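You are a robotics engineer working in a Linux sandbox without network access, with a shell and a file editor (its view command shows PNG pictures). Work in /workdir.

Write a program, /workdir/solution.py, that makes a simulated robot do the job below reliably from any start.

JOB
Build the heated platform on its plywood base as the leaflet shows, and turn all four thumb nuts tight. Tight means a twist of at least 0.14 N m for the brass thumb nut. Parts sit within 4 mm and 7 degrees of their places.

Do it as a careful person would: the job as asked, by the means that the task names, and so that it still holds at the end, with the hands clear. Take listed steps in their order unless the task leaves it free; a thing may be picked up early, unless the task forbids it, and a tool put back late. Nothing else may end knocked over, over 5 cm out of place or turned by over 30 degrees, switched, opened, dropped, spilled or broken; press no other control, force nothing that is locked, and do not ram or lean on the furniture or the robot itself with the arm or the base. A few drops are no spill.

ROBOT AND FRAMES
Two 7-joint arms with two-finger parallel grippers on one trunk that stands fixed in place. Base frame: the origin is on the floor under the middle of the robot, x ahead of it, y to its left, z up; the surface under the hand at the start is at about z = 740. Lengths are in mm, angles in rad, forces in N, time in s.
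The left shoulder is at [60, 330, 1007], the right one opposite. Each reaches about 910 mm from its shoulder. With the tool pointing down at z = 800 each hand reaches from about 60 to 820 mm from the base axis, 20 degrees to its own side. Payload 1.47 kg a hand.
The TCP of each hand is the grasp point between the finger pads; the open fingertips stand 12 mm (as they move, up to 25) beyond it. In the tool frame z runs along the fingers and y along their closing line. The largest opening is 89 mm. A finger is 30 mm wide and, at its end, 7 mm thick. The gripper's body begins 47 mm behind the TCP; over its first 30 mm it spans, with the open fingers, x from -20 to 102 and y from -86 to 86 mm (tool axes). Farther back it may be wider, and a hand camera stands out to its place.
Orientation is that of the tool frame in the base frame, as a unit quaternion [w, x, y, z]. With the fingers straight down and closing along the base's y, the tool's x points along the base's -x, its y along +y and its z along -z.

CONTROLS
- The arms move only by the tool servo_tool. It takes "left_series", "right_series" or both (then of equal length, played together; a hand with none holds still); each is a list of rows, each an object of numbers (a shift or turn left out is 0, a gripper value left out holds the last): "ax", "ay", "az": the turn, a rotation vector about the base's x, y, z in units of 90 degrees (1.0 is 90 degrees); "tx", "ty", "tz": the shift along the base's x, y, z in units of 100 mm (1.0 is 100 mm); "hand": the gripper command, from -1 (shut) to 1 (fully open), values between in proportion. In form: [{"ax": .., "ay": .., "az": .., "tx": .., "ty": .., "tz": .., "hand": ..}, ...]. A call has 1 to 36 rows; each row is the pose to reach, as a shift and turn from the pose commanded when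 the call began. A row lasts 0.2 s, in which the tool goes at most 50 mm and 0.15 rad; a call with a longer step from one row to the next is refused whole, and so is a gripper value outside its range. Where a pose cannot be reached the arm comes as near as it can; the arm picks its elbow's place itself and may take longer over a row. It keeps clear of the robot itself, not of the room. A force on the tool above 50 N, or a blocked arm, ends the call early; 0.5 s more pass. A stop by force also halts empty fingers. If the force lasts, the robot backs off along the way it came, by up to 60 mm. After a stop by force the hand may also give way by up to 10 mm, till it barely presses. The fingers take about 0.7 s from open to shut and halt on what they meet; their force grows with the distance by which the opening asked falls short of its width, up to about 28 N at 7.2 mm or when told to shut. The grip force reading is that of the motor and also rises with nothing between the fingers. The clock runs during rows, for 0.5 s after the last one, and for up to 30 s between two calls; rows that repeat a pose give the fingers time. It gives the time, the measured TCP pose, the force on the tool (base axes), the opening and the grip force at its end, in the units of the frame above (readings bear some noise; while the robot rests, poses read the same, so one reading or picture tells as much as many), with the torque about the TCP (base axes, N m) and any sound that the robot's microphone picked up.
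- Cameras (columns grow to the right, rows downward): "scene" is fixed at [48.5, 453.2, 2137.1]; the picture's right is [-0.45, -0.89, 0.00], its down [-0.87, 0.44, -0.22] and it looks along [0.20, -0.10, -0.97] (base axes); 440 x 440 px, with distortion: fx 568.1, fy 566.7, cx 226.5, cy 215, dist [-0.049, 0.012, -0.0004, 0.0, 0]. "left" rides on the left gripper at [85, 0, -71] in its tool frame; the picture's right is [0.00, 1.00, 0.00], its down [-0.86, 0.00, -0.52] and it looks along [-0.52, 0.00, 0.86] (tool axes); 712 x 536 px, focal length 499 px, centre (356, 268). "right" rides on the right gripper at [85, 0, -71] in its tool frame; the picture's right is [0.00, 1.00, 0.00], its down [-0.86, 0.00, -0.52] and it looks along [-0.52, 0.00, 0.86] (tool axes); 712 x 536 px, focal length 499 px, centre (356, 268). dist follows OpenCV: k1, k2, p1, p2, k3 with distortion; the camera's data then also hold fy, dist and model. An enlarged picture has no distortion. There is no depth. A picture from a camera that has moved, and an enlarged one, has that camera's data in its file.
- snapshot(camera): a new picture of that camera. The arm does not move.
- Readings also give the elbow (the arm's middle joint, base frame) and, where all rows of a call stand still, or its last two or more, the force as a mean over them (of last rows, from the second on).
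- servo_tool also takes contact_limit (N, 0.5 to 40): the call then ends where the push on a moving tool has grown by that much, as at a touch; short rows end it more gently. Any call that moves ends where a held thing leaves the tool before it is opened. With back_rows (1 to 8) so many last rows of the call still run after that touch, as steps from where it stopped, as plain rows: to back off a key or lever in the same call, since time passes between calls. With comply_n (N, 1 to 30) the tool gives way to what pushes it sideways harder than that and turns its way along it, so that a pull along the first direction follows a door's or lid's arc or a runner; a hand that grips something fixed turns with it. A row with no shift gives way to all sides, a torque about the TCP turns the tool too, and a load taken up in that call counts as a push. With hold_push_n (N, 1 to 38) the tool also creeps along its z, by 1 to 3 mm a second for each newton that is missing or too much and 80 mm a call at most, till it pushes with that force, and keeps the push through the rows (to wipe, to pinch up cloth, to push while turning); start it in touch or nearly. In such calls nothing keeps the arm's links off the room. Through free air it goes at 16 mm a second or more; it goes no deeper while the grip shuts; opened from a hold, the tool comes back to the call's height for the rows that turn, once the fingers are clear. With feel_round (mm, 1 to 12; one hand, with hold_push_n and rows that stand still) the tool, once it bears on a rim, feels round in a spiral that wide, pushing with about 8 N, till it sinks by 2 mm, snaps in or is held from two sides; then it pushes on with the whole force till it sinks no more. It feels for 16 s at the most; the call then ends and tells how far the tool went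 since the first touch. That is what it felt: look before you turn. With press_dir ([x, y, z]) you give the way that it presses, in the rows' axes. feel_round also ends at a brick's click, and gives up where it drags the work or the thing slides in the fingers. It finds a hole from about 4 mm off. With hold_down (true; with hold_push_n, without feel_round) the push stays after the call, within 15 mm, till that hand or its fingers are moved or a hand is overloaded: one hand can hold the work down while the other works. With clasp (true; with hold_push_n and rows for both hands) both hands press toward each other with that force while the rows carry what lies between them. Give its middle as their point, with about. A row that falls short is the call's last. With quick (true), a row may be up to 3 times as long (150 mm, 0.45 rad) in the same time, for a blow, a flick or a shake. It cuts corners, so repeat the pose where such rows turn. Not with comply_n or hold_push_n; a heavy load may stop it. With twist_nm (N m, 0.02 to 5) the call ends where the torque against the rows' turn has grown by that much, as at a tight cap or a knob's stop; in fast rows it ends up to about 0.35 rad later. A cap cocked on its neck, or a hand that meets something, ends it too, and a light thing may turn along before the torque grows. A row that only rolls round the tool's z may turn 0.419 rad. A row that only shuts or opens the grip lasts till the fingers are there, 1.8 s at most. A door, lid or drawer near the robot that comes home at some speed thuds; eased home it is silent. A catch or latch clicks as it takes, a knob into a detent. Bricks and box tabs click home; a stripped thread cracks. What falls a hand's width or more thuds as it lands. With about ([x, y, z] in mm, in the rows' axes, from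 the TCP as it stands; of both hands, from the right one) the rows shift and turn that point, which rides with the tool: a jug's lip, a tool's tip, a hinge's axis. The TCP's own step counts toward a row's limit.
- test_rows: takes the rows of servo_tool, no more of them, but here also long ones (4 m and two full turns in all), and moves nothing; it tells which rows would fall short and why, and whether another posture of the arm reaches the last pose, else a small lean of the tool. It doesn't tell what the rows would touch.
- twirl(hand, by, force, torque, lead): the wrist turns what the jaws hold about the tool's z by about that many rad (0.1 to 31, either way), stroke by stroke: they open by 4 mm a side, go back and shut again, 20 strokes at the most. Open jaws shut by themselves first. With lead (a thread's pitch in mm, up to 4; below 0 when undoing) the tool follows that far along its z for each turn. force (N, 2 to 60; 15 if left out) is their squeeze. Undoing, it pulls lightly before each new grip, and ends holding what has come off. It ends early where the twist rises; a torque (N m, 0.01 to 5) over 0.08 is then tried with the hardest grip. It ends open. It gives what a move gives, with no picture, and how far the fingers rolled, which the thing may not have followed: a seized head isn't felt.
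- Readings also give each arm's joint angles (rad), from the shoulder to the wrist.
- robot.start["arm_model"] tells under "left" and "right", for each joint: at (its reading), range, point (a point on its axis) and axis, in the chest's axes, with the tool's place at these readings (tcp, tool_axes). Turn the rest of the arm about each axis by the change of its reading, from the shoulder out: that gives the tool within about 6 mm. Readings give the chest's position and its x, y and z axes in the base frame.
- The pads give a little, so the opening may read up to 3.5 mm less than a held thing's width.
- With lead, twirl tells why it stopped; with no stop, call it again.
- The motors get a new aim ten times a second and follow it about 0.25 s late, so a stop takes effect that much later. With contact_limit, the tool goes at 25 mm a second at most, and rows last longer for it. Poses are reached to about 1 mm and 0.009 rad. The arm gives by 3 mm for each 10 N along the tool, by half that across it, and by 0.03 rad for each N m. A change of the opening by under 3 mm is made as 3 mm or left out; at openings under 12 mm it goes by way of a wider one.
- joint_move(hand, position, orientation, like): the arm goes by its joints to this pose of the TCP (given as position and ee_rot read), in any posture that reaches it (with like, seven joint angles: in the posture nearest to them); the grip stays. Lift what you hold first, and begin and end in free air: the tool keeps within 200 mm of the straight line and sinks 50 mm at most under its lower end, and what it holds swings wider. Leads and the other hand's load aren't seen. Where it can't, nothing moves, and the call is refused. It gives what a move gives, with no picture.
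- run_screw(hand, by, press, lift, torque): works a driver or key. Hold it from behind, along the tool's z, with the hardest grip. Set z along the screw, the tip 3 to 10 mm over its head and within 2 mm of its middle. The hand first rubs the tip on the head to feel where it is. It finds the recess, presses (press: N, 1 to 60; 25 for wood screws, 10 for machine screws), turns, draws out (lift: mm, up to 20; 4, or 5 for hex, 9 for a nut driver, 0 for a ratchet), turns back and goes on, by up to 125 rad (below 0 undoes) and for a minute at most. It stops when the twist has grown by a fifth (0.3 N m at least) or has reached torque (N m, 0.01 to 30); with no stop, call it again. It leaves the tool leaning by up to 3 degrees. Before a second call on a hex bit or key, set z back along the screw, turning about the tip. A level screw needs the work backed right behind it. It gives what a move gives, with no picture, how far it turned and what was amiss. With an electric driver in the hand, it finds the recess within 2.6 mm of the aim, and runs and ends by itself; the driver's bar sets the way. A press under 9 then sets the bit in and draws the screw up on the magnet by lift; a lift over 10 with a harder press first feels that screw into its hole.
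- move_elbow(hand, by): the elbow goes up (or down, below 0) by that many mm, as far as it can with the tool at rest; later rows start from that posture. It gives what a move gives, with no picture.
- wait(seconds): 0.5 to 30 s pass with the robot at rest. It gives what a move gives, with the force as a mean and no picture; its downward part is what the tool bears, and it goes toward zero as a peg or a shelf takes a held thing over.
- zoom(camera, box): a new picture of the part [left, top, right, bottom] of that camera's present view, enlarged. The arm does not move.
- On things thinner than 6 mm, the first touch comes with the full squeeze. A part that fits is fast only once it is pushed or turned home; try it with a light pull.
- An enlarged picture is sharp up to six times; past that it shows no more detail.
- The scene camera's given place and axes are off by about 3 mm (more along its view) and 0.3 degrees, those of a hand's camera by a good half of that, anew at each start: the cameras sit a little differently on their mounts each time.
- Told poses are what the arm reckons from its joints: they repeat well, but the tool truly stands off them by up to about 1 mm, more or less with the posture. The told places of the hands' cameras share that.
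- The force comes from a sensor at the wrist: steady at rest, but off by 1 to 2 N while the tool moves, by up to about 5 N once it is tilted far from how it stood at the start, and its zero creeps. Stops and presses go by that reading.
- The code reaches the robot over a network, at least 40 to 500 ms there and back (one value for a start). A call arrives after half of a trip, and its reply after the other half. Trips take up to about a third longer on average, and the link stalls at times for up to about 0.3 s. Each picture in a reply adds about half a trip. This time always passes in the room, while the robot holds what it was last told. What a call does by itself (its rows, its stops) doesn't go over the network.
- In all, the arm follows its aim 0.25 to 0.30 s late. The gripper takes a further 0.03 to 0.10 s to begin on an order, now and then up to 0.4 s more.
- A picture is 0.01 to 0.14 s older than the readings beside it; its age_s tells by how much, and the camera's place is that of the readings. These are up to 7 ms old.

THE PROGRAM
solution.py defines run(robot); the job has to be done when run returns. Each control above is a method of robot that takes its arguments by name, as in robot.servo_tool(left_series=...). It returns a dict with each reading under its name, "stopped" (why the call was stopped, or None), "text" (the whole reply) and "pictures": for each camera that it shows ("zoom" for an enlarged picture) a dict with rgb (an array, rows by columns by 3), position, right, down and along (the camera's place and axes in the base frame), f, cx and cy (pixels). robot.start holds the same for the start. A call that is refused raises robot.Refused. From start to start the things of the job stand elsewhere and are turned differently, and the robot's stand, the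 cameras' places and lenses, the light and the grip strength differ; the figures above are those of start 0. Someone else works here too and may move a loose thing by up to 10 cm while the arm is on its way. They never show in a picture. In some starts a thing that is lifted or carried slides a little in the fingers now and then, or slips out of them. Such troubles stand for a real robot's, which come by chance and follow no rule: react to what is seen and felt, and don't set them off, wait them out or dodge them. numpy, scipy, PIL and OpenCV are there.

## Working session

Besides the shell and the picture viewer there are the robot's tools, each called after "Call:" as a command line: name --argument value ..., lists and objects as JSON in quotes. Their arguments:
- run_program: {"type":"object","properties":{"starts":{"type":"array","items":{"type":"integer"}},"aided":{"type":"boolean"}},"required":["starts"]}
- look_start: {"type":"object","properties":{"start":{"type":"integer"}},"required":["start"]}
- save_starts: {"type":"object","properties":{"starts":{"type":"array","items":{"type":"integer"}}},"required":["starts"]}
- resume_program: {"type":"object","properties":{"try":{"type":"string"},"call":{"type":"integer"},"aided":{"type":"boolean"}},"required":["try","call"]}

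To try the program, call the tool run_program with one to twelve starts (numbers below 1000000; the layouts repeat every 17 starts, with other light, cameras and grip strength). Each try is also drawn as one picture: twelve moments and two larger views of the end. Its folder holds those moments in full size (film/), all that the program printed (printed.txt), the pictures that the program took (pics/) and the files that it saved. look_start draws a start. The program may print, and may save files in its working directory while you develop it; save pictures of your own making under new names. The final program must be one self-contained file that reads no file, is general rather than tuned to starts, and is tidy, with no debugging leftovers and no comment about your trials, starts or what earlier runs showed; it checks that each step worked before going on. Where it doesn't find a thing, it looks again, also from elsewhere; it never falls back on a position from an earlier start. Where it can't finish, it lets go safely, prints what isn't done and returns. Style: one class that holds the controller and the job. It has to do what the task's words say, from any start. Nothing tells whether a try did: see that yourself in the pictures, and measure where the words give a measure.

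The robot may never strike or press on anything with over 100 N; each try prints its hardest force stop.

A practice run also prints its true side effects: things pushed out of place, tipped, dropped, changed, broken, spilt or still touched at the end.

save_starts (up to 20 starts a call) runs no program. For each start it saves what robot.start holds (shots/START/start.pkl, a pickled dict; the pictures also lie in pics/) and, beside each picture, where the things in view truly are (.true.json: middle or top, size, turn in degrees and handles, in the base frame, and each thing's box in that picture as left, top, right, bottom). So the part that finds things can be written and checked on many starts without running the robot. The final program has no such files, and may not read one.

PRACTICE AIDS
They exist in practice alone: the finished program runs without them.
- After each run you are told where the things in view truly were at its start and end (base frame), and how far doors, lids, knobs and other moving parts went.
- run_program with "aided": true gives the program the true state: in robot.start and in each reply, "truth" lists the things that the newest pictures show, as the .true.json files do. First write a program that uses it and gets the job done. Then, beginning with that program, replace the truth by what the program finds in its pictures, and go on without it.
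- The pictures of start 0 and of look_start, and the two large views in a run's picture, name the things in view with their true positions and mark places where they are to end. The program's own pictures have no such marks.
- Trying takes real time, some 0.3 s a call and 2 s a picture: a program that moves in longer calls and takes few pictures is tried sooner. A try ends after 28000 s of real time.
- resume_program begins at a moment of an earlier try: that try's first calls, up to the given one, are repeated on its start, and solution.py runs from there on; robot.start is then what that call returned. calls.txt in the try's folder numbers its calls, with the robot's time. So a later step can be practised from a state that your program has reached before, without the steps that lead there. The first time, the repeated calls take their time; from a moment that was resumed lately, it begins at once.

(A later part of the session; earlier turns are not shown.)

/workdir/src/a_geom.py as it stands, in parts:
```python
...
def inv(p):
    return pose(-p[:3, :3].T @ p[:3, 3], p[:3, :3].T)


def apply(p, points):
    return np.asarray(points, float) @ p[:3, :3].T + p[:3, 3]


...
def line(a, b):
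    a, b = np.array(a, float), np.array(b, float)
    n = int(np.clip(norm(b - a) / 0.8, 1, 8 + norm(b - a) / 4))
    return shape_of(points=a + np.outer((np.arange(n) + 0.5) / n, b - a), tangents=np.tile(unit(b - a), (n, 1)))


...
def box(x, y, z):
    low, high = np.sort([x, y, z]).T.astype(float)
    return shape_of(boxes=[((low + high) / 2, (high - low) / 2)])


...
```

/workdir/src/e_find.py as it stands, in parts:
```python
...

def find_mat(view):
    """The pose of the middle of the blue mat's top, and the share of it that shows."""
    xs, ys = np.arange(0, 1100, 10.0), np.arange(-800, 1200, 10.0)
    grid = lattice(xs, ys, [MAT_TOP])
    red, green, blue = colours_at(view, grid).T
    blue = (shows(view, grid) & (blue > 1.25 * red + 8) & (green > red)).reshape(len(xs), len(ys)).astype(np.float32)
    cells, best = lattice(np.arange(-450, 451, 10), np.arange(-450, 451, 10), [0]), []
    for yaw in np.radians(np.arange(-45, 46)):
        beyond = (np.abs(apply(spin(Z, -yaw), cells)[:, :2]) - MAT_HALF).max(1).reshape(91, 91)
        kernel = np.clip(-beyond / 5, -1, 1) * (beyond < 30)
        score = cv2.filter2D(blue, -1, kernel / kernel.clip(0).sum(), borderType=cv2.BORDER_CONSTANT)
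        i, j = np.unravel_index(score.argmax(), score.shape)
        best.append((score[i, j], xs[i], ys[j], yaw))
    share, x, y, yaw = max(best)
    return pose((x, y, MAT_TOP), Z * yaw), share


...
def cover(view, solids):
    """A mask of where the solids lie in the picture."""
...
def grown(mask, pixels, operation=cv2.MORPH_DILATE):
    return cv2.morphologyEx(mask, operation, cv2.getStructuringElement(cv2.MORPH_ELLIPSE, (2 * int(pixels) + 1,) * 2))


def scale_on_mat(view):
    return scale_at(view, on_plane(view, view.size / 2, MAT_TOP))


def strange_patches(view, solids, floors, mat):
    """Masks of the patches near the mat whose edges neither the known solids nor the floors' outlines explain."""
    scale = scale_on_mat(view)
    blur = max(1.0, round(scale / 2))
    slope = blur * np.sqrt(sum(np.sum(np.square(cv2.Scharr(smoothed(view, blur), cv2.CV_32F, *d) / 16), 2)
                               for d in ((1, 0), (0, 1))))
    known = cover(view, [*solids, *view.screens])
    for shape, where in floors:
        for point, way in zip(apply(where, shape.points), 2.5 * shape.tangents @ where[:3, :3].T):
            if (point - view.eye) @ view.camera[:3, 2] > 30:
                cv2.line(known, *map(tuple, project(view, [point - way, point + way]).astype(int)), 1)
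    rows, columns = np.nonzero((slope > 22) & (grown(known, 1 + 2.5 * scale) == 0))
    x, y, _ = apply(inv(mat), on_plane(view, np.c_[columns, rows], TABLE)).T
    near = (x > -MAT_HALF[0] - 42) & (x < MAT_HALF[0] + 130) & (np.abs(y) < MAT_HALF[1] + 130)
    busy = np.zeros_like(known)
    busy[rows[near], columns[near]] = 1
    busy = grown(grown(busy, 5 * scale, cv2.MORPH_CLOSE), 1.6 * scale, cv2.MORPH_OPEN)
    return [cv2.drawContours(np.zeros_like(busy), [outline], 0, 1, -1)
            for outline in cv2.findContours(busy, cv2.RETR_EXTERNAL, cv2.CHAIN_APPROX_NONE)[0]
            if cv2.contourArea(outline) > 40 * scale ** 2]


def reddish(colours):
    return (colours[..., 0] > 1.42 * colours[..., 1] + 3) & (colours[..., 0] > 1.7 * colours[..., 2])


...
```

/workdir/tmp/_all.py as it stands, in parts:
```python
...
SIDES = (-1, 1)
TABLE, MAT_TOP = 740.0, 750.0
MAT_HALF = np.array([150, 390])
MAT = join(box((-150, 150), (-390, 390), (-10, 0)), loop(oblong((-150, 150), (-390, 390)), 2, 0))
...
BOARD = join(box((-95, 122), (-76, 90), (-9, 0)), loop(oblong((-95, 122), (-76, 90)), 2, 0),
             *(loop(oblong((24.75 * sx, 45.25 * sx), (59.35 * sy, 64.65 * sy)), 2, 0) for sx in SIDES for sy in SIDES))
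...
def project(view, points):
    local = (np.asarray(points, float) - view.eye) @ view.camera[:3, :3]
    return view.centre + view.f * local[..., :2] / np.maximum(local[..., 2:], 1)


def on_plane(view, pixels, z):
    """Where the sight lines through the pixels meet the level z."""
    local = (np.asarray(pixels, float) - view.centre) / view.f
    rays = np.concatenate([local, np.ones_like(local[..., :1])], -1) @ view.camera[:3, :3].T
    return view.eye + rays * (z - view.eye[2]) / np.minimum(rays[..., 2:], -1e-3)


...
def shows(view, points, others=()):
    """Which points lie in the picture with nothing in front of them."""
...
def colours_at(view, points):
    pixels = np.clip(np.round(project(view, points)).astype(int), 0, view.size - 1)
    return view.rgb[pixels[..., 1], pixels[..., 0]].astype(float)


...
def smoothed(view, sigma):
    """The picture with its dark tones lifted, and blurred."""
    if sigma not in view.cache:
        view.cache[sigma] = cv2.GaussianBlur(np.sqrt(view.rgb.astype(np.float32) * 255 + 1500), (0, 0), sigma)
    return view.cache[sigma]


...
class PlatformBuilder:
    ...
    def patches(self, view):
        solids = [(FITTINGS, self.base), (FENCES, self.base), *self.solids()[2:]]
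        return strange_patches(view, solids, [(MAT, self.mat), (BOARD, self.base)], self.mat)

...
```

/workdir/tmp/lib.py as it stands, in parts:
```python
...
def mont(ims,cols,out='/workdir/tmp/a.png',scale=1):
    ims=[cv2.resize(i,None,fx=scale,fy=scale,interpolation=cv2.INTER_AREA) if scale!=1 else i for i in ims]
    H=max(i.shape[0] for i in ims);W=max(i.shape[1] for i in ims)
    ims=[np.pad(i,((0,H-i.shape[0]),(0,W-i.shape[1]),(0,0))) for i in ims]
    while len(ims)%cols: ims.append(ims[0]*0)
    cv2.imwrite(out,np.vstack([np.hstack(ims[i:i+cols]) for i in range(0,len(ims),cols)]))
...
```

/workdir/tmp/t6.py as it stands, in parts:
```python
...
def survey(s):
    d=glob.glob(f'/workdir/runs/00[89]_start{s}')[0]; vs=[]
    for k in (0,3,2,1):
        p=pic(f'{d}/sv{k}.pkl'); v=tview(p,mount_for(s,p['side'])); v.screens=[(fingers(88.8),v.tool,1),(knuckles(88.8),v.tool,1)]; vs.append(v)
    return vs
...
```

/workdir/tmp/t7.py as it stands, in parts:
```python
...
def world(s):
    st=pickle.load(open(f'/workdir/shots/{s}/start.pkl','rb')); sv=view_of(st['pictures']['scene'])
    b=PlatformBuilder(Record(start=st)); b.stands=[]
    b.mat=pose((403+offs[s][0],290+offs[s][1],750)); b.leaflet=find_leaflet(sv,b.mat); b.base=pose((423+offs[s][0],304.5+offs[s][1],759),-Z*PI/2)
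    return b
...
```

```bash
cd /workdir && cat src/f_arm.py src/g_world.py tmp/devbase.py tmp/e2.py tmp/t6.py tmp/t7.py tmp/lib.py
```

```text
class PlatformBuilder:
    """The controller and the job."""

    def __init__(self, robot):
        self.robot = robot
        self.readings = dict(robot.start)
        chest = pose(self.readings["chest position"], np.array(self.readings["chest axes"]).T)
        self.arms = []
        for side in ("left", "right"):
            arm = Record(side=side, chain=chain_of(robot.start["arm_model"][side], chest), mount=np.eye(4),
                         held=None, hold=None, aim=None, doubt=0.0)
            self.arms.append(arm)
            self.take_aim(arm)
        self.things = []
        self.base = None

    # -------------------------------------------------------------------------------------------------- readings

    def call(self, control, **arguments):
        reply = getattr(self.robot, control)(**arguments)
        self.readings.update(reply)
        return reply

    def reading(self, arm, name):
        return np.array(self.readings[f"{arm.side}_{name}"], float)

    def tool(self, arm):
        return pose(self.reading(arm, "position"), Rotation.from_quat(np.roll(self.reading(arm, "ee_rot"), -1)).as_matrix())

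    def opening(self, arm):
        return float(self.reading(arm, "opening"))

    # ---------------------------------------------------------------------------------------------------- motion

    def take_aim(self, arm):
        """After a move that ended by itself, the commanded pose is known only from where the tool stands."""
        arm.aim, arm.doubt = self.tool(arm), 1.0

    def play(self, arm, poses, width=None, **options):
        """Runs the poses as rows. Gives why the arm stopped early, or None."""
        while poses:
            count = next((k for k, p in enumerate(poses[:36]) if gap(arm.aim, p)[1] > 2.9), 36)
            rows = []
            for p in poses[:count]:
                steps = np.r_[(p[:3, 3] - arm.aim[:3, 3]) / 100, turn_between(arm.aim, p) / (PI / 2)]
                rows.append(dict(zip(("tx", "ty", "tz", "ax", "ay", "az"), map(float, steps))))
                if width is not None:
                    rows[-1]["hand"] = float(np.clip(2 * width / FULL_OPENING - 1, -1, 1))
            stopped = self.call("servo_tool", **{f"{arm.side}_series": rows}, **options)["stopped"]
            arm.aim, poses = poses[:count][-1], poses[count:]
            if stopped:
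                self.take_aim(arm)
                return stopped
        return None

    def move(self, arm, *targets, step=48.0, roll=None, width=None, **options):
        """Goes straight from target to target."""
        poses = [arm.aim]
        for target in targets:
            poses += path(poses[-1], target, step, roll)
        return self.play(arm, poses[1:], width, **options)

    # --------------------------------------------------------------------------------------- what lies on the table

    def solids(self, but=None):
        """All that is known to stand on the table, as (shape, pose, margin for hiding things)."""
        fixed = [(MAT, self.mat), (BASE, self.base), (LEAFLET, self.leaflet), *self.stands]
        parts = [(thing.kind.shape, thing.pose) for thing in self.things if thing is not but and thing.arm is None]
        return [(shape, where, -0.7) for shape, where in fixed + parts]

    def solids_near(self, point, reach, but=None):
        return [solid for solid in self.solids(but) if distance(solid[0], apply(inv(solid[1]), [point]))[0] < reach]

    def level_at(self, points):
        """The height of the flat thing that a part would lie on at these places."""
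        levels = np.full(len(points), TABLE)
        heaters = [(thing.kind.shape, thing.pose) for thing in self.things if thing.kind is HEATER and thing.arm is None]
        for shape, where in [(MAT, self.mat), (BOARD, self.base), *heaters]:
            centre, half = shape.boxes[0]
            inside = np.all(np.abs(apply(inv(where), points) - centre)[:, :2] < half[:2], 1)
            levels[inside] = apply(where, centre + half * Z)[2]
        return levels

    def missing(self, kind):
        return sum(len(seats) for k, seats in STEPS if k is kind) - sum(thing.kind is kind for thing in self.things)

    def patches(self, view):
        solids = [(FITTINGS, self.base), (FENCES, self.base), *self.solids()[2:]]
        return strange_patches(view, solids, [(MAT, self.mat), (BOARD, self.base)], self.mat)

    def overlap(self, kind, where, but=None):
        """How deep a part in this pose would reach into something else."""
        points = apply(where, kind.points[::2])
        near = self.solids_near(apply(where, kind.middle), kind.radius, but)
        return max([-distance(shape, apply(inv(place), points)).min() for shape, place, _ in near], default=0.0)

    def find_missing(self, views, least):
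        """Looks in the views for the parts whose place isn't known, the big ones first."""
        for kind in BIG_FIRST:
            while self.missing(kind) and self.find_some(kind, views, least):
                pass

    def find_some(self, kind, views, least):
        rough, fine, before = [], [], self.missing(kind)
        for view in views:
            for patch in self.patches(view):
                place = on_plane(view, np.argwhere(patch).mean(0)[::-1], MAT_TOP)
                rough += readings_of(view, patch, kind, self.level_at, self.solids_near(place, kind.radius + 50))
        tried = []
        for r in sorted(rough, key=lambda r: -r.score):
            place = apply(r.pose, kind.middle)
            sure = [where for score, where, _ in fine if score > 0.8]
            if (sum(norm(place - other) < 12 for other in tried) < 6 and len(tried) < 6 + 6 * before
                    and len(sure) < before and all(norm(place - apply(where, kind.middle)) > 12 for where in sure)
                    and likeness(r.view, kind, r.shape, r.pose, 1, r.others)):
                tried.append(place)
                where, share = settle(r.view, kind, r.shape, r.pose, r.reach, r.others)
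                fine.append((likeness(r.view, kind, r.shape, where, share, r.others), where, r.shape is not kind.shape))
        for score, where, on_stand in sorted(fine, key=lambda f: -f[0]):
            if score > least and self.missing(kind) and self.overlap(kind, where) < 2:
                self.things.append(Record(kind=kind, pose=where, arm=None, seat=None, score=score))
                self.stands += [(kind.stand, where)] * on_stand
        return self.missing(kind) < before


import pickle
np.set_printoptions(precision=2,suppress=True,linewidth=170)
class Dev0(PlatformBuilder):
    def go(s,arm,T,**k):
        q=posture(arm.chain,T); roll=None if q is None else roll_by_joints(arm.chain,s.reading(arm,'joint angles'),q)
        st=s.move(arm,T,roll=roll,**k); e=gap(s.tool(arm),T)
        if st or e[0]>2 or e[1]>.02: print('go',T[:3,3],st,e,s.reading(arm,'joint angles'),q)
    def keep(s,arm,name,box=None):
        r=s.robot.snapshot(camera=arm.side) if box is None else s.robot.zoom(camera=arm.side,box=[int(b) for b in box])
        p=dict(list(r['pictures'].values())[0]); p['tool']=s.tool(arm); p['opening']=s.opening(arm); p['side']=arm.side
        p['tools']=[s.tool(a) for a in s.arms]; p['openings']=[s.opening(a) for a in s.arms]
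        pickle.dump(p,open(name+'.pkl','wb')); return p
    def keepz(s,arm,name,P,w):
        v=Record(camera=s.tool(arm)@CAMERA,f=498.6,centre=np.array([356,268])); v.eye=v.camera[:3,3]
        u,y=project(v,P); u=np.clip(u,w,712-w); y=np.clip(y,.75*w,536-.75*w)
        return s.keep(arm,name,[u-w,y-.75*w,u+w,y+.75*w])
    def eye(s,arm,P,yaw,tilt,dist):
        R=spin(Z,yaw)@spin(Y,tilt)@DOWN; C=R@CAMERA
        s.go(arm,shifted(R,np.array(P)-(C[:3,2]-.15*C[:3,1])*dist-C[:3,3]))
    def grip(s,arm,w): s.play(arm,[arm.aim],w)
def run(robot):
    d=Dev0(robot); L,R=d.arms
    sv=view_of(robot.start['pictures']['scene']); mat,_=find_mat(sv)
    def pick(arm,P):
        best=[]
        for yaw in (PI/2,-PI/2):
          for tilt in (0.35,0.2,0):
            Rr=spin(Z,yaw)@spin(Y,tilt)@DOWN; C=Rr@CAMERA
            T=shifted(Rr,P-C[:3,3]); q=posture(arm.chain,T)
            if q is not None: best.append((np.abs(q-d.reading(arm,'joint angles')).max()+10*(0.35-tilt),yaw,T))
        return min(best,key=lambda b:b[:2]) if best else None
    for k,(arm,y) in enumerate([(R,-280),(L,350),(L,135),(L,-80)]):
        P=apply(mat,(10,y,330)); b=pick(arm,P)
        if k==3 or k==0:
            d.go(R,pose((330,-330,1000))@spin(Z,-1.57)@DOWN) if k==3 else None
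        if b is None: print('no view',k); continue
        d.go(arm,b[2]); d.keep(arm,f'sv{k}')
        if k==1:
            t=[t for t in robot.start['truth'] if 'spacer' in t['name']] if 'truth' in robot.start else []
    c=project(sv,apply(mat,(290,0,110)))
    w=70; c=np.clip(c,w,440-w)
    r=robot.zoom(camera='scene',box=[int(c[0]-w),int(c[1]-w),int(c[0]+w),int(c[1]+w)])
    pickle.dump(dict(r['pictures']['zoom']),open('leaf.pkl','wb'))
from lib import *
import time,json
offs=[(0,0),(100,-50),(0,-100),(100,100),(50,0),(150,0),(100,-100),(100,100),(100,-100),(100,50),(100,50),(200,50),(0,0),(200,-50),(150,50),(50,-50),(100,50)]
def survey(s):
    d=glob.glob(f'/workdir/runs/00[89]_start{s}')[0]; vs=[]
    for k in (0,3,2,1):
        p=pic(f'{d}/sv{k}.pkl'); v=tview(p,mount_for(s,p['side'])); v.screens=[(fingers(88.8),v.tool,1),(knuckles(88.8),v.tool,1)]; vs.append(v)
    return vs
if __name__=='__main__':
  ims=[]
  for s in map(int,sys.argv[1:]):
    st=pickle.load(open(f'/workdir/shots/{s}/start.pkl','rb')); sv=view_of(st['pictures']['scene']); t=time.time()
    mat=pose((403+offs[s][0],290+offs[s][1],750)); leaf=find_leaflet(sv,mat); vs=survey(s)
    base=pose((423+offs[s][0],304.5+offs[s][1],759),-Z*PI/2)
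    print(s,leaf[:2,3]-offs[s],np.degrees(np.arctan2(leaf[1,1],leaf[0,1]))-90,time.time()-t)
    ims.append(np.pad(draw(sv,[(LEAFLET,leaf)]),((0,96),(0,272),(0,0))))
    for v in vs:
        im=draw(v,[(MAT,mat),(LEAFLET,leaf)])
        for m in strange_patches(v,[(FITTINGS,base),(FENCES,base),(LEAFLET,leaf)],[(MAT,mat),(BOARD,base)],mat):
            cv2.drawContours(im,cv2.findContours(m,cv2.RETR_EXTERNAL,cv2.CHAIN_APPROX_NONE)[0],-1,(255,0,255),2)
        ims.append(im)
  mont(ims,5,scale=.55)
from t6 import *
NAME={'platform wall':WALL,'clamp bar':BAR,'idler roller':IDLER,'geared roller':GEARED,'nylon spacer':SPACER,'bearing block':BLOCK,'platform heater':HEATER,'roller motor':MOTOR}
def world(s):
    st=pickle.load(open(f'/workdir/shots/{s}/start.pkl','rb')); sv=view_of(st['pictures']['scene'])
    b=PlatformBuilder(Record(start=st)); b.stands=[]
    b.mat=pose((403+offs[s][0],290+offs[s][1],750)); b.leaflet=find_leaflet(sv,b.mat); b.base=pose((423+offs[s][0],304.5+offs[s][1],759),-Z*PI/2)
    return b
if __name__=='__main__':
  ims=[]
  for s in map(int,sys.argv[1:]):
    b=world(s); vs=survey(s); t=time.time()
    b.find_missing(vs,0.45)
    print(s,'time %.0f'%(time.time()-t),'missing',[k.name for k in BIG_FIRST if b.missing(k)],' '.join('%s%.2f'%(t.kind.name.split()[-1][:3],t.score) for t in b.things))
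    pickle.dump([(BIG_FIRST.index(t.kind),t.pose,any(w is t.pose for _,w in b.stands)) for t in b.things],open(f'things{s}.pkl','wb'))
    for t in json.load(open(f'/workdir/shots/{s}/pics/000_scene.true.json'))['things']:
        k=NAME.get(t['name'])
        if k:
            e=min([(norm(apply(x.pose,k.middle)-t['centre']),x.score) for x in b.things if x.kind is k],default=(99,0))
            if e[0]>3: print('   off',t['name'],t['centre'],t['tilt'],np.round(e,2))
    for v in vs: ims.append(draw(v,[(t.kind.shape,t.pose) for t in b.things]))
  mont(ims,4,scale=.68,out=f'/workdir/tmp/a{sys.argv[1]}.png')
import sys,pickle,glob,os
_src=''.join(open(f).read() for f in sorted(glob.glob('/workdir/src/[a-y]_*.py')))
open('/workdir/tmp/_all.py','w').write(_src)
sys.path.insert(0,'/workdir/tmp')
from _all import *
np.set_printoptions(precision=3,suppress=True,linewidth=170)
def pic(f):
    d=pickle.load(open(f,'rb'))
    return list(d['pictures'].values())[0] if 'pictures' in d else d
def rect(v,T,xr,yr,ppm=4,grid=10):
    "rectify on plane z=0 of frame T; columns along x, rows along -y"
    xs=np.arange(xr[0],xr[1],1/ppm); ys=np.arange(yr[1],yr[0],-1/ppm)
    P=np.stack([*np.meshgrid(xs,ys),np.zeros((len(ys),len(xs)))],-1)
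    im=cv2.remap(v.rgb,project(v,apply(T,P)).astype(np.float32),None,cv2.INTER_CUBIC)[...,::-1].copy()
    ov=im.copy()
    for x in np.arange(np.ceil(xr[0]/grid)*grid,xr[1],grid):
        u=int(round((x-xr[0])*ppm)); cv2.line(ov,(u,0),(u,9999),(0,255,0),1); cv2.putText(im,f'{x:g}',(u+1,10),0,0.35,(0,0,255),1);cv2.putText(ov,f'{x:g}',(u+1,10),0,0.35,(0,0,255),1)
    for y in np.arange(np.ceil(yr[0]/grid)*grid,yr[1],grid):
        u=int(round((yr[1]-y)*ppm)); cv2.line(ov,(0,u),(9999,u),(0,255,0),1); cv2.putText(im,f'{y:g}',(0,u-1),0,0.35,(0,0,255),1);cv2.putText(ov,f'{y:g}',(0,u-1),0,0.35,(0,0,255),1)
    return cv2.addWeighted(im,0.7,ov,0.3,0)
def draw(v,items,im=None,col=(0,255,0)):
    im=v.rgb[...,::-1].copy() if im is None else im
    for sh,T in items:
        _,px,_=edges_in(v,sh,T)
        for p in px: cv2.circle(im,(int(p[0]*8),int(p[1]*8)),8,col,-1,cv2.LINE_AA,3)
    return im
def mont(ims,cols,out='/workdir/tmp/a.png',scale=1):
    ims=[cv2.resize(i,None,fx=scale,fy=scale,interpolation=cv2.INTER_AREA) if scale!=1 else i for i in ims]
    H=max(i.shape[0] for i in ims);W=max(i.shape[1] for i in ims)
    ims=[np.pad(i,((0,H-i.shape[0]),(0,W-i.shape[1]),(0,0))) for i in ims]
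    while len(ims)%cols: ims.append(ims[0]*0)
    cv2.imwrite(out,np.vstack([np.hstack(ims[i:i+cols]) for i in range(0,len(ims),cols)]))
def bundle(make,par,groups,poses,fixed=(),reach=(2,1.2,0.7,0.4,0.3),pspread=(2,2,2,.006,.006,.006),dspread=2.0):
    """fit dims par (dict) of shape make(par) with one pose per group of views"""
    par=dict(par); par0=dict(par); keys=[k for k in par if k not in fixed]; poses=[p.copy() for p in poses]; p0=[p.copy() for p in poses]
    alle=all_edges
    for rc in reach:
      for rep in range(2):
        sh=make(par); shs=[]
        for k in keys:
            e=1e-4; s=make({**par,k:par[k]+e})
            if len(s.points)!=len(sh.points): e=-e; s=make({**par,k:par[k]+e})
            shs.append((s,e))
        A=[];b=[];w=[];wd=[];n=len(keys)+6*len(groups)
        for gi,g in enumerate(groups):
            T=poses[gi]
            for v in g:
                eye=apply(inv(T),v.eye); P,tg=alle(sh,eye); m=~hides(sh,eye,P,-0.12); W=apply(T,P); m&=shows(v,W)
                if not m.any(): continue
                W=W[m]; px=project(v,W); al=unit(project(v,W+0.1*tg[m]@T[:3,:3].T)-px); nr=al[:,::-1]*[-1,1]
                sc=scale_at(v,W.mean(0)); width=max(rc*sc,2.5); off,cl=nearest_steps(v,px,nr,width)
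                mv=np.stack([project(v,W+0.01*d)-px for d in np.eye(3)],-1)/0.01; sl=np.einsum('ni,nij->nj',nr,mv)
                J=np.zeros((len(W),n))
                for j,(s,e) in enumerate(shs):
                    Q=alle(s,eye)[0]
                    if len(Q)==len(P): J[:,j]=np.sum(sl*(apply(T,Q[m])-W),1)/e
                J[:,len(keys)+6*gi:len(keys)+6*gi+6]=np.c_[sl,np.cross(W-T[:3,3],sl)]
                A.append(J/sc);b.append(off/sc);w.append(cl/((0.6/sc)**2+0.05**2));wd.append(np.full(len(W),width/2.5/sc))
        A=np.vstack(A);b,w,wd=map(np.concatenate,(b,w,wd))
        pr=np.r_[np.full(len(keys),1/dspread**2),np.tile(1/np.square(pspread),len(groups))]
        pull=np.r_[[par0[k]-par[k] for k in keys],np.concatenate([np.r_[a[:3,3]-T[:3,3],turn_between(T,a)] for a,T in zip(p0,poses)])]*pr
        x=np.zeros(n)
        for _ in range(4):
            r=w/(1+((b-A@x)/wd)**2)**2; H=A.T@(r[:,None]*A)+np.diag(pr); x=np.linalg.solve(H,A.T@(r*b)+pull)
        for j,k in enumerate(keys): par[k]+=x[j]
        for gi,T in enumerate(poses):
            c=x[len(keys)+6*gi:][:6]; poses[gi]=pose(T[:3,3]+c[:3],pose(turn=c[3:])[:3,:3]@T[:3,:3])
    sd=np.sqrt(np.diag(np.linalg.inv(H)))
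    print(' '.join(f'{k}={par[k]:.2f}({sd[j]:.2f})' for j,k in enumerate(keys)), '| med res %.3f'%np.median(np.abs((b-A@x)[w>0])))
    return par,poses

View=view_of
def tview(p,mount=np.eye(4)):
    "view whose camera is derived from the tool position"
    v=view_of(p); T=pose(p['tool'][:3,3],v.camera[:3,:3]@CAMERA[:3,:3].T); v.tool=T
    v.camera=T@CAMERA@mount; v.eye=v.camera[:3,3]; return v
_M={}
def mount_for(start,side):
    if (start,side) not in _M:
        d=glob.glob(f'/workdir/runs/00[89]_start{start}')[0]; views=[]
        for k in ((0,) if side=='right' else (1,2,3)):
            v=view_of(pic(f'{d}/sv{k}.pkl')); v.camera=CAMERA.copy(); v.eye=v.camera[:3,3]; views.append(v)
        sh=fingers(FULL_OPENING)
        st=search(views[0],sh,[np.eye(4)],lattice(*[spaced(-3,3,1)]*2,spaced(-5,5,1))@CAMERA[:3,:3].T,0.8,())[0][1]
        T,s=fit(views,sh,st,(2,2,3,.004,.004,.004),1.5,axes=CAMERA,mean=np.eye(4))
        _M[start,side]=inv(CAMERA)@inv(T)@CAMERA
    return _M[start,side]
```

```bash
cd /workdir && cat tmp/o1.txt tmp/o2.txt; ls start0/pics; cat shots/0/pics/000_scene.true.json | head -c 2500
```

```text
1 time 33 missing [] hea0.98 wal0.95 wal0.84 rol0.85 rol0.87 bar0.88 bar0.62 mot0.89 blo0.96 blo0.92 blo0.86 blo0.80 nut0.97 nut0.96 nut0.96 nut0.83 spa1.00 spa1.00 spa0.98 spa0.97
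   off clamp bar [385.0, 164.0, 755.0] 0 [226.     0.88]
7 time 34 missing ['bearing block'] hea0.94 wal0.87 wal0.82 rol0.49 rol0.75 bar0.57 bar0.56 mot0.82 blo0.92 blo0.89 nut0.97 nut0.95 nut0.94 nut0.88 spa1.00 spa0.97 spa0.97 spa0.96
   off clamp bar [385.0, 452.0, 755.0] 0 [343.03   0.56]
   off idler roller [508.0, 555.0, 769.0] 0 [12.77  0.75]
   off clamp bar [422.0, 335.0, 755.0] 0 [346.45   0.56]
   off geared roller [514.0, 225.0, 769.0] 0 [411.19   0.49]
   off bearing block [539.0, 585.0, 761.0] 0 [44.47  0.89]
   off bearing block [535.0, 620.0, 761.0] 0 [52.75  0.89]
12 time 21 missing ['clamp bar', 'motor'] hea0.98 wal0.89 wal0.88 rol0.81 rol0.84 blo0.96 blo0.92 blo0.89 blo0.86 nut0.96 nut0.96 nut0.83 nut0.72 spa1.00 spa0.98 spa0.97 spa0.94
   off clamp bar [270.0, 440.0, 755.0] 0 [99  0]
   off clamp bar [285.0, 214.0, 755.0] 0 [99  0]
   off roller motor [360.0, -108.0, 764.0] 13 [99  0]
16 time 24 missing ['clamp bar', 'motor'] hea0.99 wal0.91 wal0.82 rol0.68 rol0.84 bar0.52 blo0.97 blo0.93 blo0.90 blo0.88 nut0.96 nut0.89 nut0.73 nut0.68 spa0.98 spa0.98 spa0.94 spa0.94
   off clamp bar [377.0, 457.0, 755.0] 0 [431.12   0.52]
   off clamp bar [385.0, 264.0, 755.0] 0 [238.15   0.52]
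   off geared roller [513.0, 175.0, 769.0] 0 [6.99 0.68]
   off roller motor [392.0, 16.0, 765.0] 0 [99  0]
0 time 24 missing [] hea0.98 wal0.92 wal0.85 rol0.80 rol0.75 bar0.68 bar0.54 mot0.90 blo1.00 blo0.98 blo0.93 blo0.82 nut0.96 nut0.94 nut0.91 nut0.90 spa0.98 spa0.97 spa0.95 spa0.93
   off clamp bar [304.0, 407.0, 755.0] 0 [437.42   0.54]
   off idler roller [408.0, 455.0, 769.0] 0 [12.47  0.75]
   off clamp bar [285.0, 214.0, 755.0] 0 [302.45   0.54]
2 time 24 missing ['motor'] hea0.96 wal0.94 wal0.90 rol0.85 rol0.74 bar0.56 bar0.55 blo0.93 blo0.90 blo0.87 blo0.81 nut1.00 nut0.95 nut0.86 nut0.72 spa0.99 spa0.98 spa0.98 spa0.96
   off clamp bar [273.0, 243.0, 755.0] 0 [339.31   0.55]
   off idler roller [408.0, 355.0, 769.0] 0 [12.38  0.74]
   off clamp bar [285.0, 114.0, 755.0] 0 [221.67   0.55]
   off roller motor [428.0, -101.0, 765.0] 0 [99  0]
3 time 20 missing ['spacer'] hea0.95 wal0.90 wal0.87 rol0.83 rol0.81 bar0.52 bar0.51 mot0.94 blo0.96 blo0.95 blo0.90 blo0.87 nut1.00 nut0.95 nut0.95 nut0.87 spa0.97 spa0.95 spa0.87
   off clamp bar [399.0, 500.0, 755.0] 0 [367.67   0.52]
   off clamp bar [385.0, 314.0, 755.0] 0 [361.17   0.51]
   off nylon spacer [505.0, 777.0, 761.0] 0 [80.58  0.95]
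6 time 27 missing ['spacer'] hea0.99 wal0.95 wal0.88 rol0.65 rol0.76 bar0.57 bar0.56 mot0.82 blo0.99 blo0.95 blo0.93 blo0.86 nut1.00 nut0.95 nut0.94 nut0.90 spa1.00 spa1.00 spa0.98
   off clamp bar [385.0, 252.0, 755.0] 0 [383.17   0.57]
   off idler roller [508.0, 355.0, 769.0] 0 [12.45  0.76]
   off clamp bar [387.0, 102.0, 755.0] 0 [335.67   0.56]
   off geared roller [514.0, 25.0, 769.0] 0 [7.04 0.65]
   off nylon spacer [402.0, 578.0, 761.0] 0 [43.22  1.  ]
8 time 25 missing [] hea0.97 wal0.89 wal0.83 rol0.52 rol0.70 bar0.63 bar0.62 mot0.88 blo0.97 blo0.91 blo0.88 blo0.78 nut0.99 nut0.97 nut0.95 nut0.81 spa1.00 spa1.00 spa0.97 spa0.96
   off clamp bar [402.0, 304.0, 755.0] 0 [13.13  0.63]
   off idler roller [508.0, 355.0, 769.0] 0 [11.19  0.7 ]
   off clamp bar [381.0, 94.0, 755.0] 0 [223.81   0.63]
   off geared roller [513.0, 25.0, 769.0] 0 [17.71  0.52]
5 time 33 missing [] hea0.99 wal0.92 wal0.89 rol0.82 rol0.75 bar0.69 bar0.69 mot0.86 blo0.97 blo0.91 blo0.90 blo0.84 nut1.00 nut0.96 nut0.90 nut0.77 spa0.98 spa0.98 spa0.97 spa0.96
   off clamp bar [463.0, 306.0, 755.0] 0 [132.     0.69]
   off idler roller [558.0, 455.0, 769.0] 0 [12.19  0.75]
   off roller motor [625.0, 4.0, 765.0] 0 [3.83 0.86]
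11 time 28 missing [] hea0.99 wal0.93 wal0.91 rol0.68 rol0.65 bar0.51 bar0.50 mot0.82 blo0.96 blo0.95 blo0.87 blo0.87 nut1.00 nut0.95 nut0.93 nut0.85 spa1.00 spa0.99 spa0.96 spa0.95
   off clamp bar [645.0, 493.0, 755.0] 0 [201.35   0.5 ]
   off idler roller [608.0, 505.0, 769.0] 0 [11.1   0.65]
   off clamp bar [485.0, 264.0, 755.0] 0 [333.35   0.51]
   off geared roller [613.0, 175.0, 769.0] 0 [6.94 0.68]
14 time 24 missing ['spacer'] hea0.97 wal0.90 wal0.89 rol0.68 rol0.49 bar0.67 bar0.67 mot0.72 blo0.97 blo0.96 blo0.95 blo0.94 nut1.00 nut0.95 nut0.94 nut0.91 spa0.99 spa0.98 spa0.96
   off clamp bar [432.0, 437.0, 755.0] 0 [61.25  0.67]
   off idler roller [558.0, 505.0, 769.0] 0 [21.19  0.49]
   off clamp bar [418.0, 205.0, 755.0] 0 [289.75   0.67]
   off geared roller [564.0, 175.0, 769.0] 0 [7.32 0.68]
   off nylon spacer [476.0, 540.0, 761.0] 0 [77.02  0.96]
4 time 19 missing [] hea0.92 wal0.88 wal0.82 rol0.82 rol0.80 bar0.86 bar0.69 mot0.87 blo0.95 blo0.94 blo0.90 blo0.83 nut0.95 nut0.95 nut0.91 nut0.91 spa1.00 spa0.98 spa0.95 spa0.82
   off idler roller [458.0, 455.0, 769.0] 0 [12.37  0.8 ]
9 time 24 missing ['thumb nut', 'spacer'] hea0.98 wal0.92 wal0.86 rol0.82 rol0.48 bar0.63 bar0.63 mot0.91 blo0.99 blo0.99 blo0.96 blo0.94 nut0.97 nut0.96 nut0.84 spa1.00 spa0.99 spa0.92
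   off clamp bar [372.0, 472.0, 755.0] 0 [499.74   0.63]
   off idler roller [508.0, 505.0, 769.0] 0 [11.3   0.48]
   off clamp bar [385.0, 337.0, 755.0] 0 [403.59   0.63]
   off nylon spacer [526.0, 727.0, 761.0] 0 [121.41   0.99]
10 time 26 missing [] hea0.97 wal0.91 wal0.85 rol0.62 rol0.82 bar0.88 bar0.62 mot0.78 blo1.00 blo0.88 blo0.86 blo0.84 nut1.00 nut1.00 nut0.97 nut0.96 spa0.99 spa0.96 spa0.95 spa0.95
   off clamp bar [373.0, 447.0, 755.0] 0 [226.38   0.88]
   off geared roller [513.0, 175.0, 769.0] 0 [7.05 0.62]
13 time 20 missing ['clamp bar'] hea0.97 wal0.89 wal0.85 rol0.81 rol0.73 mot0.93 blo0.92 blo0.92 blo0.89 blo0.85 nut0.99 nut0.96 nut0.93 nut0.93 spa0.98 spa0.98 spa0.97 spa0.97
   off clamp bar [507.0, 359.0, 755.0] 0 [99  0]
   off idler roller [608.0, 405.0, 769.0] 0 [12.65  0.73]
   off clamp bar [475.0, 129.0, 755.0] 0 [99  0]
15 time 26 missing [] hea0.91 wal0.87 wal0.80 rol0.78 rol0.77 bar0.76 bar0.75 mot0.94 blo0.97 blo0.93 blo0.92 blo0.89 nut0.91 nut0.89 nut0.89 nut0.85 spa0.98 spa0.97 spa0.96 spa0.92
   off clamp bar [367.0, 385.0, 755.0] 0 [291.11   0.75]
   off idler roller [458.0, 405.0, 769.0] 0 [12.63  0.77]
000_left.json
000_left.png
000_right.json
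000_right.png
000_scene.json
000_scene.png
{"time_s": 0.0, "things": [{"name": "platform wall", "centre": [531.0, 552.0, 767.0], "size": [168.0, 5.0, 33.0], "yaw": -90.0, "tilt": 0, "foot_top_z": [751.0, 784.0], "box": [71, 167, 134, 200]}, {"name": "clamp bar", "centre": [304.0, 407.0, 755.0], "size": [108.0, 14.0, 10.0], "yaw": -72.0, "tilt": 0, "foot_top_z": [750.0, 760.0], "box": [178, 221, 213, 255]}, {"name": "idler roller", "centre": [408.0, 455.0, 769.0], "size": [16.0, 142.0, 16.0], "yaw": -90.0, "tilt": 0, "foot_top_z": [761.0, 777.0], "box": [146, 183, 173, 234]}, {"name": "platform wall", "centre": [531.0, 28.0, 767.0], "size": [168.0, 5.0, 33.0], "yaw": -90.0, "tilt": 0, "foot_top_z": [751.0, 784.0], "box": [258, 80, 314, 111]}, {"name": "clamp bar", "centre": [285.0, 214.0, 755.0], "size": [108.0, 14.0, 10.0], "yaw": -90.0, "tilt": 0, "foot_top_z": [750.0, 760.0], "box": [247, 197, 289, 223]}, {"name": "geared roller", "centre": [413.0, 125.0, 769.0], "size": [34.0, 153.0, 34.0], "yaw": -90.0, "tilt": 0, "foot_top_z": [752.0, 786.0], "box": [256, 121, 291, 176]}, {"name": "nylon spacer", "centre": [357.0, 628.0, 761.0], "size": [16.0, 16.0, 22.0], "yaw": 17.0, "tilt": 0, "foot_top_z": [750.0, 772.0], "box": [100, 255, 109, 263]}, {"name": "bearing block", "centre": [505.0, 521.0, 761.0], "size": [20.0, 13.0, 22.0], "yaw": 44.0, "tilt": 0, "foot_top_z": [750.0, 772.0], "box": [114, 183, 124, 192]}, {"name": "nylon spacer", "centre": [310.0, 591.0, 761.0], "size": [16.0, 16.0, 22.0], "yaw": 28.0, "tilt": 0, "foot_top_z": [750.0, 772.0], "box": [123, 265, 130, 273]}, {"name": "bearing block", "centre": [355.0, 665.0, 761.0], "size": [20.0, 13.0, 22.0], "yaw": -53.0, "tilt": 0, "foot_top_z": [750.0, 772.0], "box": [86, 261, 97, 272]}, {"name": "nylon spacer", "centre":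 [308.0, 637.0, 761.0], "size": [16.0, 16.0, 22.0], "yaw": -30.0, "tilt": 0, "foot_top_z": [750.0, 772.0], "box": [105, 274, 114, 282]}, {"name": "bearing block", "centre": [411.0, 678.0, 761.0], "size": [20.0, 13.0, 22.0], "yaw": 46.0, "tilt": 0, "foot_top_z": [750.0, 772.0], "box": [71, 244, 83, 253]}, {"name": "nylon spacer", "centre": [381.0, 513.0, 761.0], "size": [16.0, 16.0, 22.0], "yaw": 33.0, "tilt": 0, "foot_top_z": [750.0, 772.0], "box": [139, 225, 147, 233]}, {"name": "bearing block", "centre": [327.0, 491.0, 761.0], "size": [20.0, 13.0, 22.0], "yaw": -133.0, "tilt": 0, "foot_top_z": [750.0, 772.0], "box": [155, 240, 165, 248]}, {"name": "platform heater", "centre": [439.0, 600.0, 768.0], "size": [100.0, 100.0, 1
```

View /workdir/start0/pics/000_scene.png

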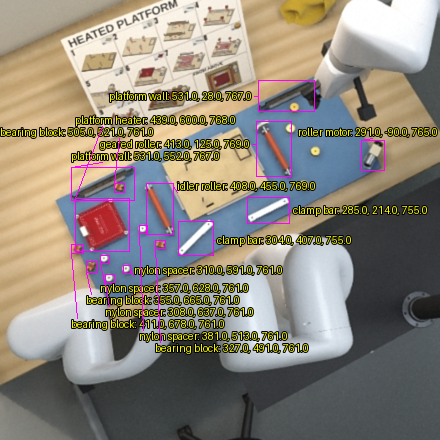

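```bash
cd /workdir/tmp && cat > t8.py <<'E'
from t7 import *
s=int(sys.argv[1]); b=world(s); vs=survey(s)
ims=[]
for v in vs:
    im=v.rgb[...,::-1].copy()
    for m in b.patches(v):
        cv2.drawContours(im,cv2.findContours(m,cv2.RETR_EXTERNAL,cv2.CHAIN_APPROX_NONE)[0],-1,(255,0,255),1)
    ims.append(im)
mont(ims,2)
E
OMP_NUM_THREADS=1 timeout 100 python3 -u t8.py 0
```

```text
(no output)
```

View /workdir/tmp/a.png

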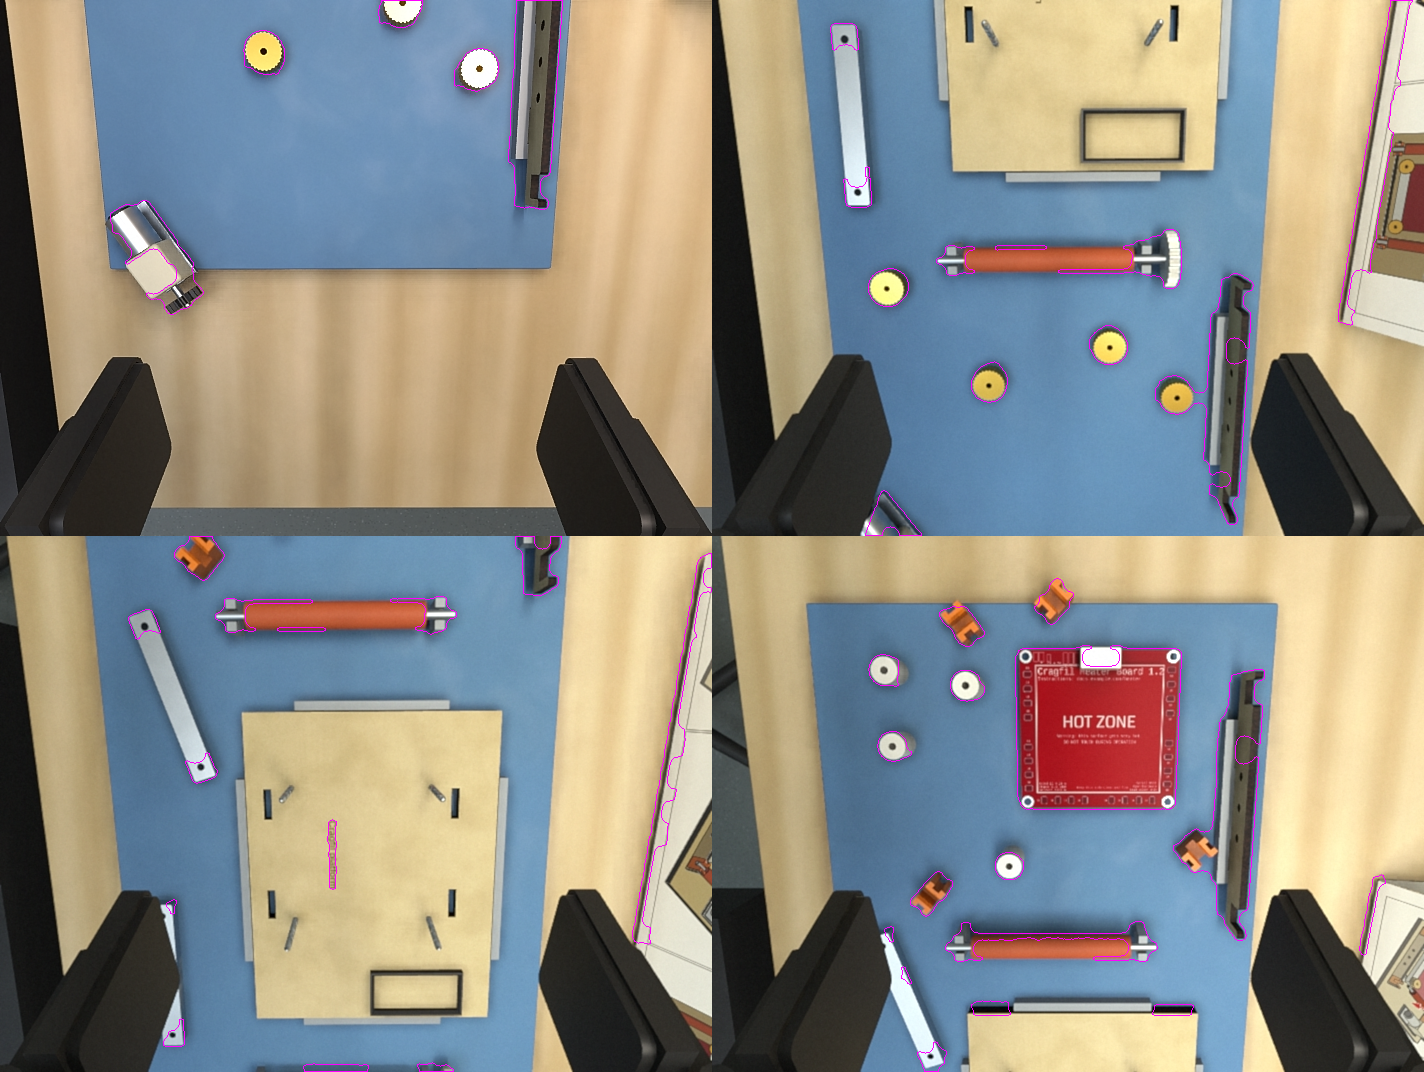

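```bash
cd /workdir && python3 - <<'E'
import re
p='src/e_find.py'; s=open(p).read()
s=s.replace('''def find_mat(view):''','''def bluish(colours):
    return (colours[..., 2] > 1.25 * colours[..., 0] + 8) & (colours[..., 1] > colours[..., 0])


def find_mat(view):''')
s=s.replace('''    red, green, blue = colours_at(view, grid).T
    blue = (shows(view, grid) & (blue > 1.25 * red + 8) & (green > red)).reshape(len(xs), len(ys)).astype(np.float32)
''','''    blue = (shows(view, grid) & bluish(colours_at(view, grid))).reshape(len(xs), len(ys)).astype(np.float32)
''')
old=s[s.index("def strange_patches"):s.index("def reddish")]
new='''def filled(mask):
    """A mask of each blob, without its holes."""
    return [cv2.drawContours(np.zeros_like(mask), [outline], 0, 1, -1)
            for outline in cv2.findContours(mask, cv2.RETR_EXTERNAL, cv2.CHAIN_APPROX_NONE)[0] if len(outline) > 12]


def strange_patches(view, solids, board, mat):
    """Masks of the patches near the mat whose edges or colour nothing known explains."""
    scale = scale_on_mat(view)
    blur = max(1.0, round(scale / 2))
    slope = blur * np.sqrt(sum(np.sum(np.square(cv2.Scharr(smoothed(view, blur), cv2.CV_32F, *d) / 16), 2)
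                               for d in ((1, 0), (0, 1))))
    known = cover(view, [*solids, *view.screens])
    for shape, where in ((MAT, mat), (BOARD, board)):
        for point, way in zip(apply(where, shape.points), 2.5 * shape.tangents @ where[:3, :3].T):
            if (point - view.eye) @ view.camera[:3, 2] > 30:
                cv2.line(known, *map(tuple, project(view, [point - way, point + way]).astype(int)), 1)
    bare = cover(view, [(box(*np.outer(MAT_HALF, SIDES), (0, 0)), mat)]) > grown(cover(view, [(BOARD, board)]), scale)
    odd = (slope > 22) | (bare & ~bluish(view.rgb.astype(np.float32)))
    rows, columns = np.nonzero(odd & (grown(known, 1 + 2.5 * scale) == 0))
    x, y, _ = apply(inv(mat), on_plane(view, np.c_[columns, rows], TABLE)).T
    near = (x > -MAT_HALF[0] - 42) & (x < MAT_HALF[0] + 130) & (np.abs(y) < MAT_HALF[1] + 130)
    busy = np.zeros_like(known)
    busy[rows[near], columns[near]] = 1
    busy = sum(filled(grown(busy, 5 * scale, cv2.MORPH_CLOSE)), np.zeros_like(busy))
    return [patch for patch in filled(grown(busy, 2.2 * scale, cv2.MORPH_OPEN)) if patch.sum() > 40 * scale ** 2]


'''
s=s.replace(old,new)
open(p,'w').write(s)
p='src/g_world.py'; s=open(p).read()
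s=s.replace("strange_patches(view, solids, [(MAT, self.mat), (BOARD, self.base)], self.mat)","strange_patches(view, solids, self.base, self.mat)")
open(p,'w').write(s)
E
cd tmp; OMP_NUM_THREADS=1 timeout 100 python3 -u t8.py 0; (OMP_NUM_THREADS=1 timeout 500 python3 -u t7.py 1 7 12 16 0 2 3 6 8 > o1.txt &  OMP_NUM_THREADS=1 timeout 500 python3 -u t7.py 5 11 14 4 9 10 13 15 > o2.txt; wait); cat o1.txt o2.txt
```

```text
1 time 46 missing [] hea0.98 wal0.95 wal0.84 rol0.85 rol0.70 bar1.00 bar0.98 mot0.88 blo0.96 blo0.92 blo0.86 blo0.80 nut0.97 nut0.96 nut0.96 nut0.83 spa1.00 spa1.00 spa0.98 spa0.97
   off idler roller [508.0, 405.0, 769.0] 0 [11.12  0.7 ]
7 time 34 missing [] hea0.94 wal0.87 wal0.82 rol0.64 rol0.81 bar0.93 bar0.76 mot0.82 blo0.92 blo0.89 blo0.87 blo0.86 nut0.97 nut0.95 nut0.94 nut0.88 spa1.00 spa0.97 spa0.97 spa0.96
   off geared roller [514.0, 225.0, 769.0] 0 [7.2  0.64]
12 time 25 missing ['motor', 'thumb nut'] hea0.98 wal0.89 wal0.88 rol0.81 rol0.84 bar0.97 bar0.96 blo0.96 blo0.92 blo0.89 blo0.86 nut0.96 nut0.96 nut0.83 spa1.00 spa0.98 spa0.97 spa0.94
   off roller motor [360.0, -108.0, 764.0] 13 [99  0]
16 time 25 missing [] hea0.99 wal0.91 wal0.82 rol0.68 rol0.84 bar0.98 bar0.97 mot0.80 blo0.97 blo0.93 blo0.90 blo0.88 nut0.96 nut0.89 nut0.73 nut0.68 spa0.98 spa0.98 spa0.94 spa0.94
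   off geared roller [513.0, 175.0, 769.0] 0 [6.98 0.68]
0 time 33 missing [] hea0.98 wal0.92 wal0.85 rol0.66 rol0.79 bar0.94 bar0.86 mot0.90 blo1.00 blo0.98 blo0.93 blo0.82 nut0.96 nut0.95 nut0.94 nut0.91 spa0.98 spa0.97 spa0.95 spa0.93
   off geared roller [413.0, 125.0, 769.0] 0 [6.99 0.66]
2 time 37 missing [] hea0.96 wal0.94 wal0.90 rol0.85 rol0.76 bar0.97 bar0.72 mot0.90 blo0.93 blo0.90 blo0.87 blo0.81 nut1.00 nut0.95 nut0.95 nut0.86 spa0.99 spa0.98 spa0.98 spa0.96
   off idler roller [408.0, 355.0, 769.0] 0 [12.36  0.76]
3 time 42 missing ['thumb nut', 'spacer'] hea0.95 wal0.90 wal0.87 rol0.83 rol0.77 bar0.98 bar0.94 mot0.94 blo0.96 blo0.95 blo0.90 blo0.87 nut1.00 nut0.95 nut0.87 spa0.97 spa0.95 spa0.87
   off idler roller [508.0, 555.0, 769.0] 0 [12.02  0.77]
   off nylon spacer [505.0, 777.0, 761.0] 0 [80.58  0.95]
6 time 35 missing ['spacer'] hea0.99 wal0.95 wal0.88 rol0.80 rol0.76 bar0.98 bar0.97 mot0.82 blo0.99 blo0.95 blo0.93 blo0.86 nut1.00 nut0.95 nut0.94 nut0.90 spa1.00 spa1.00 spa0.98
   off idler roller [508.0, 355.0, 769.0] 0 [12.45  0.76]
   off nylon spacer [402.0, 578.0, 761.0] 0 [43.22  1.  ]
8 time 32 missing [] hea0.97 wal0.89 wal0.83 rol0.81 rol0.70 bar0.79 bar0.73 mot0.88 blo0.97 blo0.91 blo0.88 blo0.78 nut0.99 nut0.97 nut0.95 nut0.81 spa1.00 spa1.00 spa0.97 spa0.96
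   off idler roller [508.0, 355.0, 769.0] 0 [11.19  0.7 ]
5 time 49 missing [] hea0.99 wal0.92 wal0.89 rol0.83 rol0.75 bar0.71 bar0.71 mot0.88 blo0.97 blo0.91 blo0.90 blo0.84 nut1.00 nut0.96 nut0.90 nut0.77 spa0.98 spa0.98 spa0.97 spa0.96
   off idler roller [558.0, 455.0, 769.0] 0 [12.19  0.75]
   off clamp bar [420.0, 179.0, 755.0] 0 [135.8    0.71]
11 time 22 missing [] hea0.99 wal0.93 wal0.91 rol0.69 rol0.88 bar0.98 bar0.89 mot0.82 blo0.96 blo0.95 blo0.87 blo0.87 nut1.00 nut0.95 nut0.93 nut0.85 spa1.00 spa0.99 spa0.96 spa0.95
   off geared roller [613.0, 175.0, 769.0] 0 [6.94 0.69]
14 time 27 missing [] hea0.97 wal0.90 wal0.89 rol0.68 rol0.86 bar0.93 bar0.80 mot0.71 blo0.97 blo0.96 blo0.95 blo0.94 nut1.00 nut0.95 nut0.94 nut0.91 spa1.00 spa0.99 spa0.98 spa0.96
   off geared roller [564.0, 175.0, 769.0] 0 [7.32 0.68]
4 time 21 missing [] hea0.92 wal0.88 wal0.82 rol0.82 rol0.80 bar0.86 bar0.80 mot0.87 blo0.95 blo0.94 blo0.90 blo0.83 nut0.95 nut0.95 nut0.91 nut0.91 spa1.00 spa0.98 spa0.95 spa0.82
   off idler roller [458.0, 455.0, 769.0] 0 [12.35  0.8 ]
9 time 27 missing ['thumb nut', 'spacer'] hea0.98 wal0.92 wal0.86 rol0.82 rol0.83 bar0.99 bar0.97 mot0.90 blo0.99 blo0.99 blo0.96 blo0.94 nut0.97 nut0.96 nut0.84 spa1.00 spa0.99 spa0.92
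   off nylon spacer [526.0, 727.0, 761.0] 0 [121.41   0.99]
10 time 44 missing [] hea0.97 wal0.91 wal0.85 rol0.62 rol0.81 bar0.94 bar0.88 mot0.78 blo1.00 blo0.88 blo0.86 blo0.84 nut1.00 nut1.00 nut0.97 nut0.96 spa0.99 spa0.96 spa0.95 spa0.95
   off geared roller [513.0, 175.0, 769.0] 0 [7.05 0.62]
13 time 31 missing [] hea0.97 wal0.89 wal0.85 rol0.81 rol0.84 bar0.98 bar0.77 mot0.93 blo0.92 blo0.92 blo0.89 blo0.85 nut0.99 nut0.96 nut0.93 nut0.93 spa0.98 spa0.98 spa0.97 spa0.97
15 time 32 missing [] hea0.91 wal0.87 wal0.80 rol0.63 rol0.68 bar0.76 bar0.75 mot0.94 blo0.97 blo0.93 blo0.92 blo0.89 nut0.91 nut0.89 nut0.89 nut0.85 spa0.98 spa0.97 spa0.96 spa0.92
   off idler roller [458.0, 405.0, 769.0] 0 [333.85   0.68]
   off geared roller [463.0, 75.0, 769.0] 0 [330.77   0.63]
```

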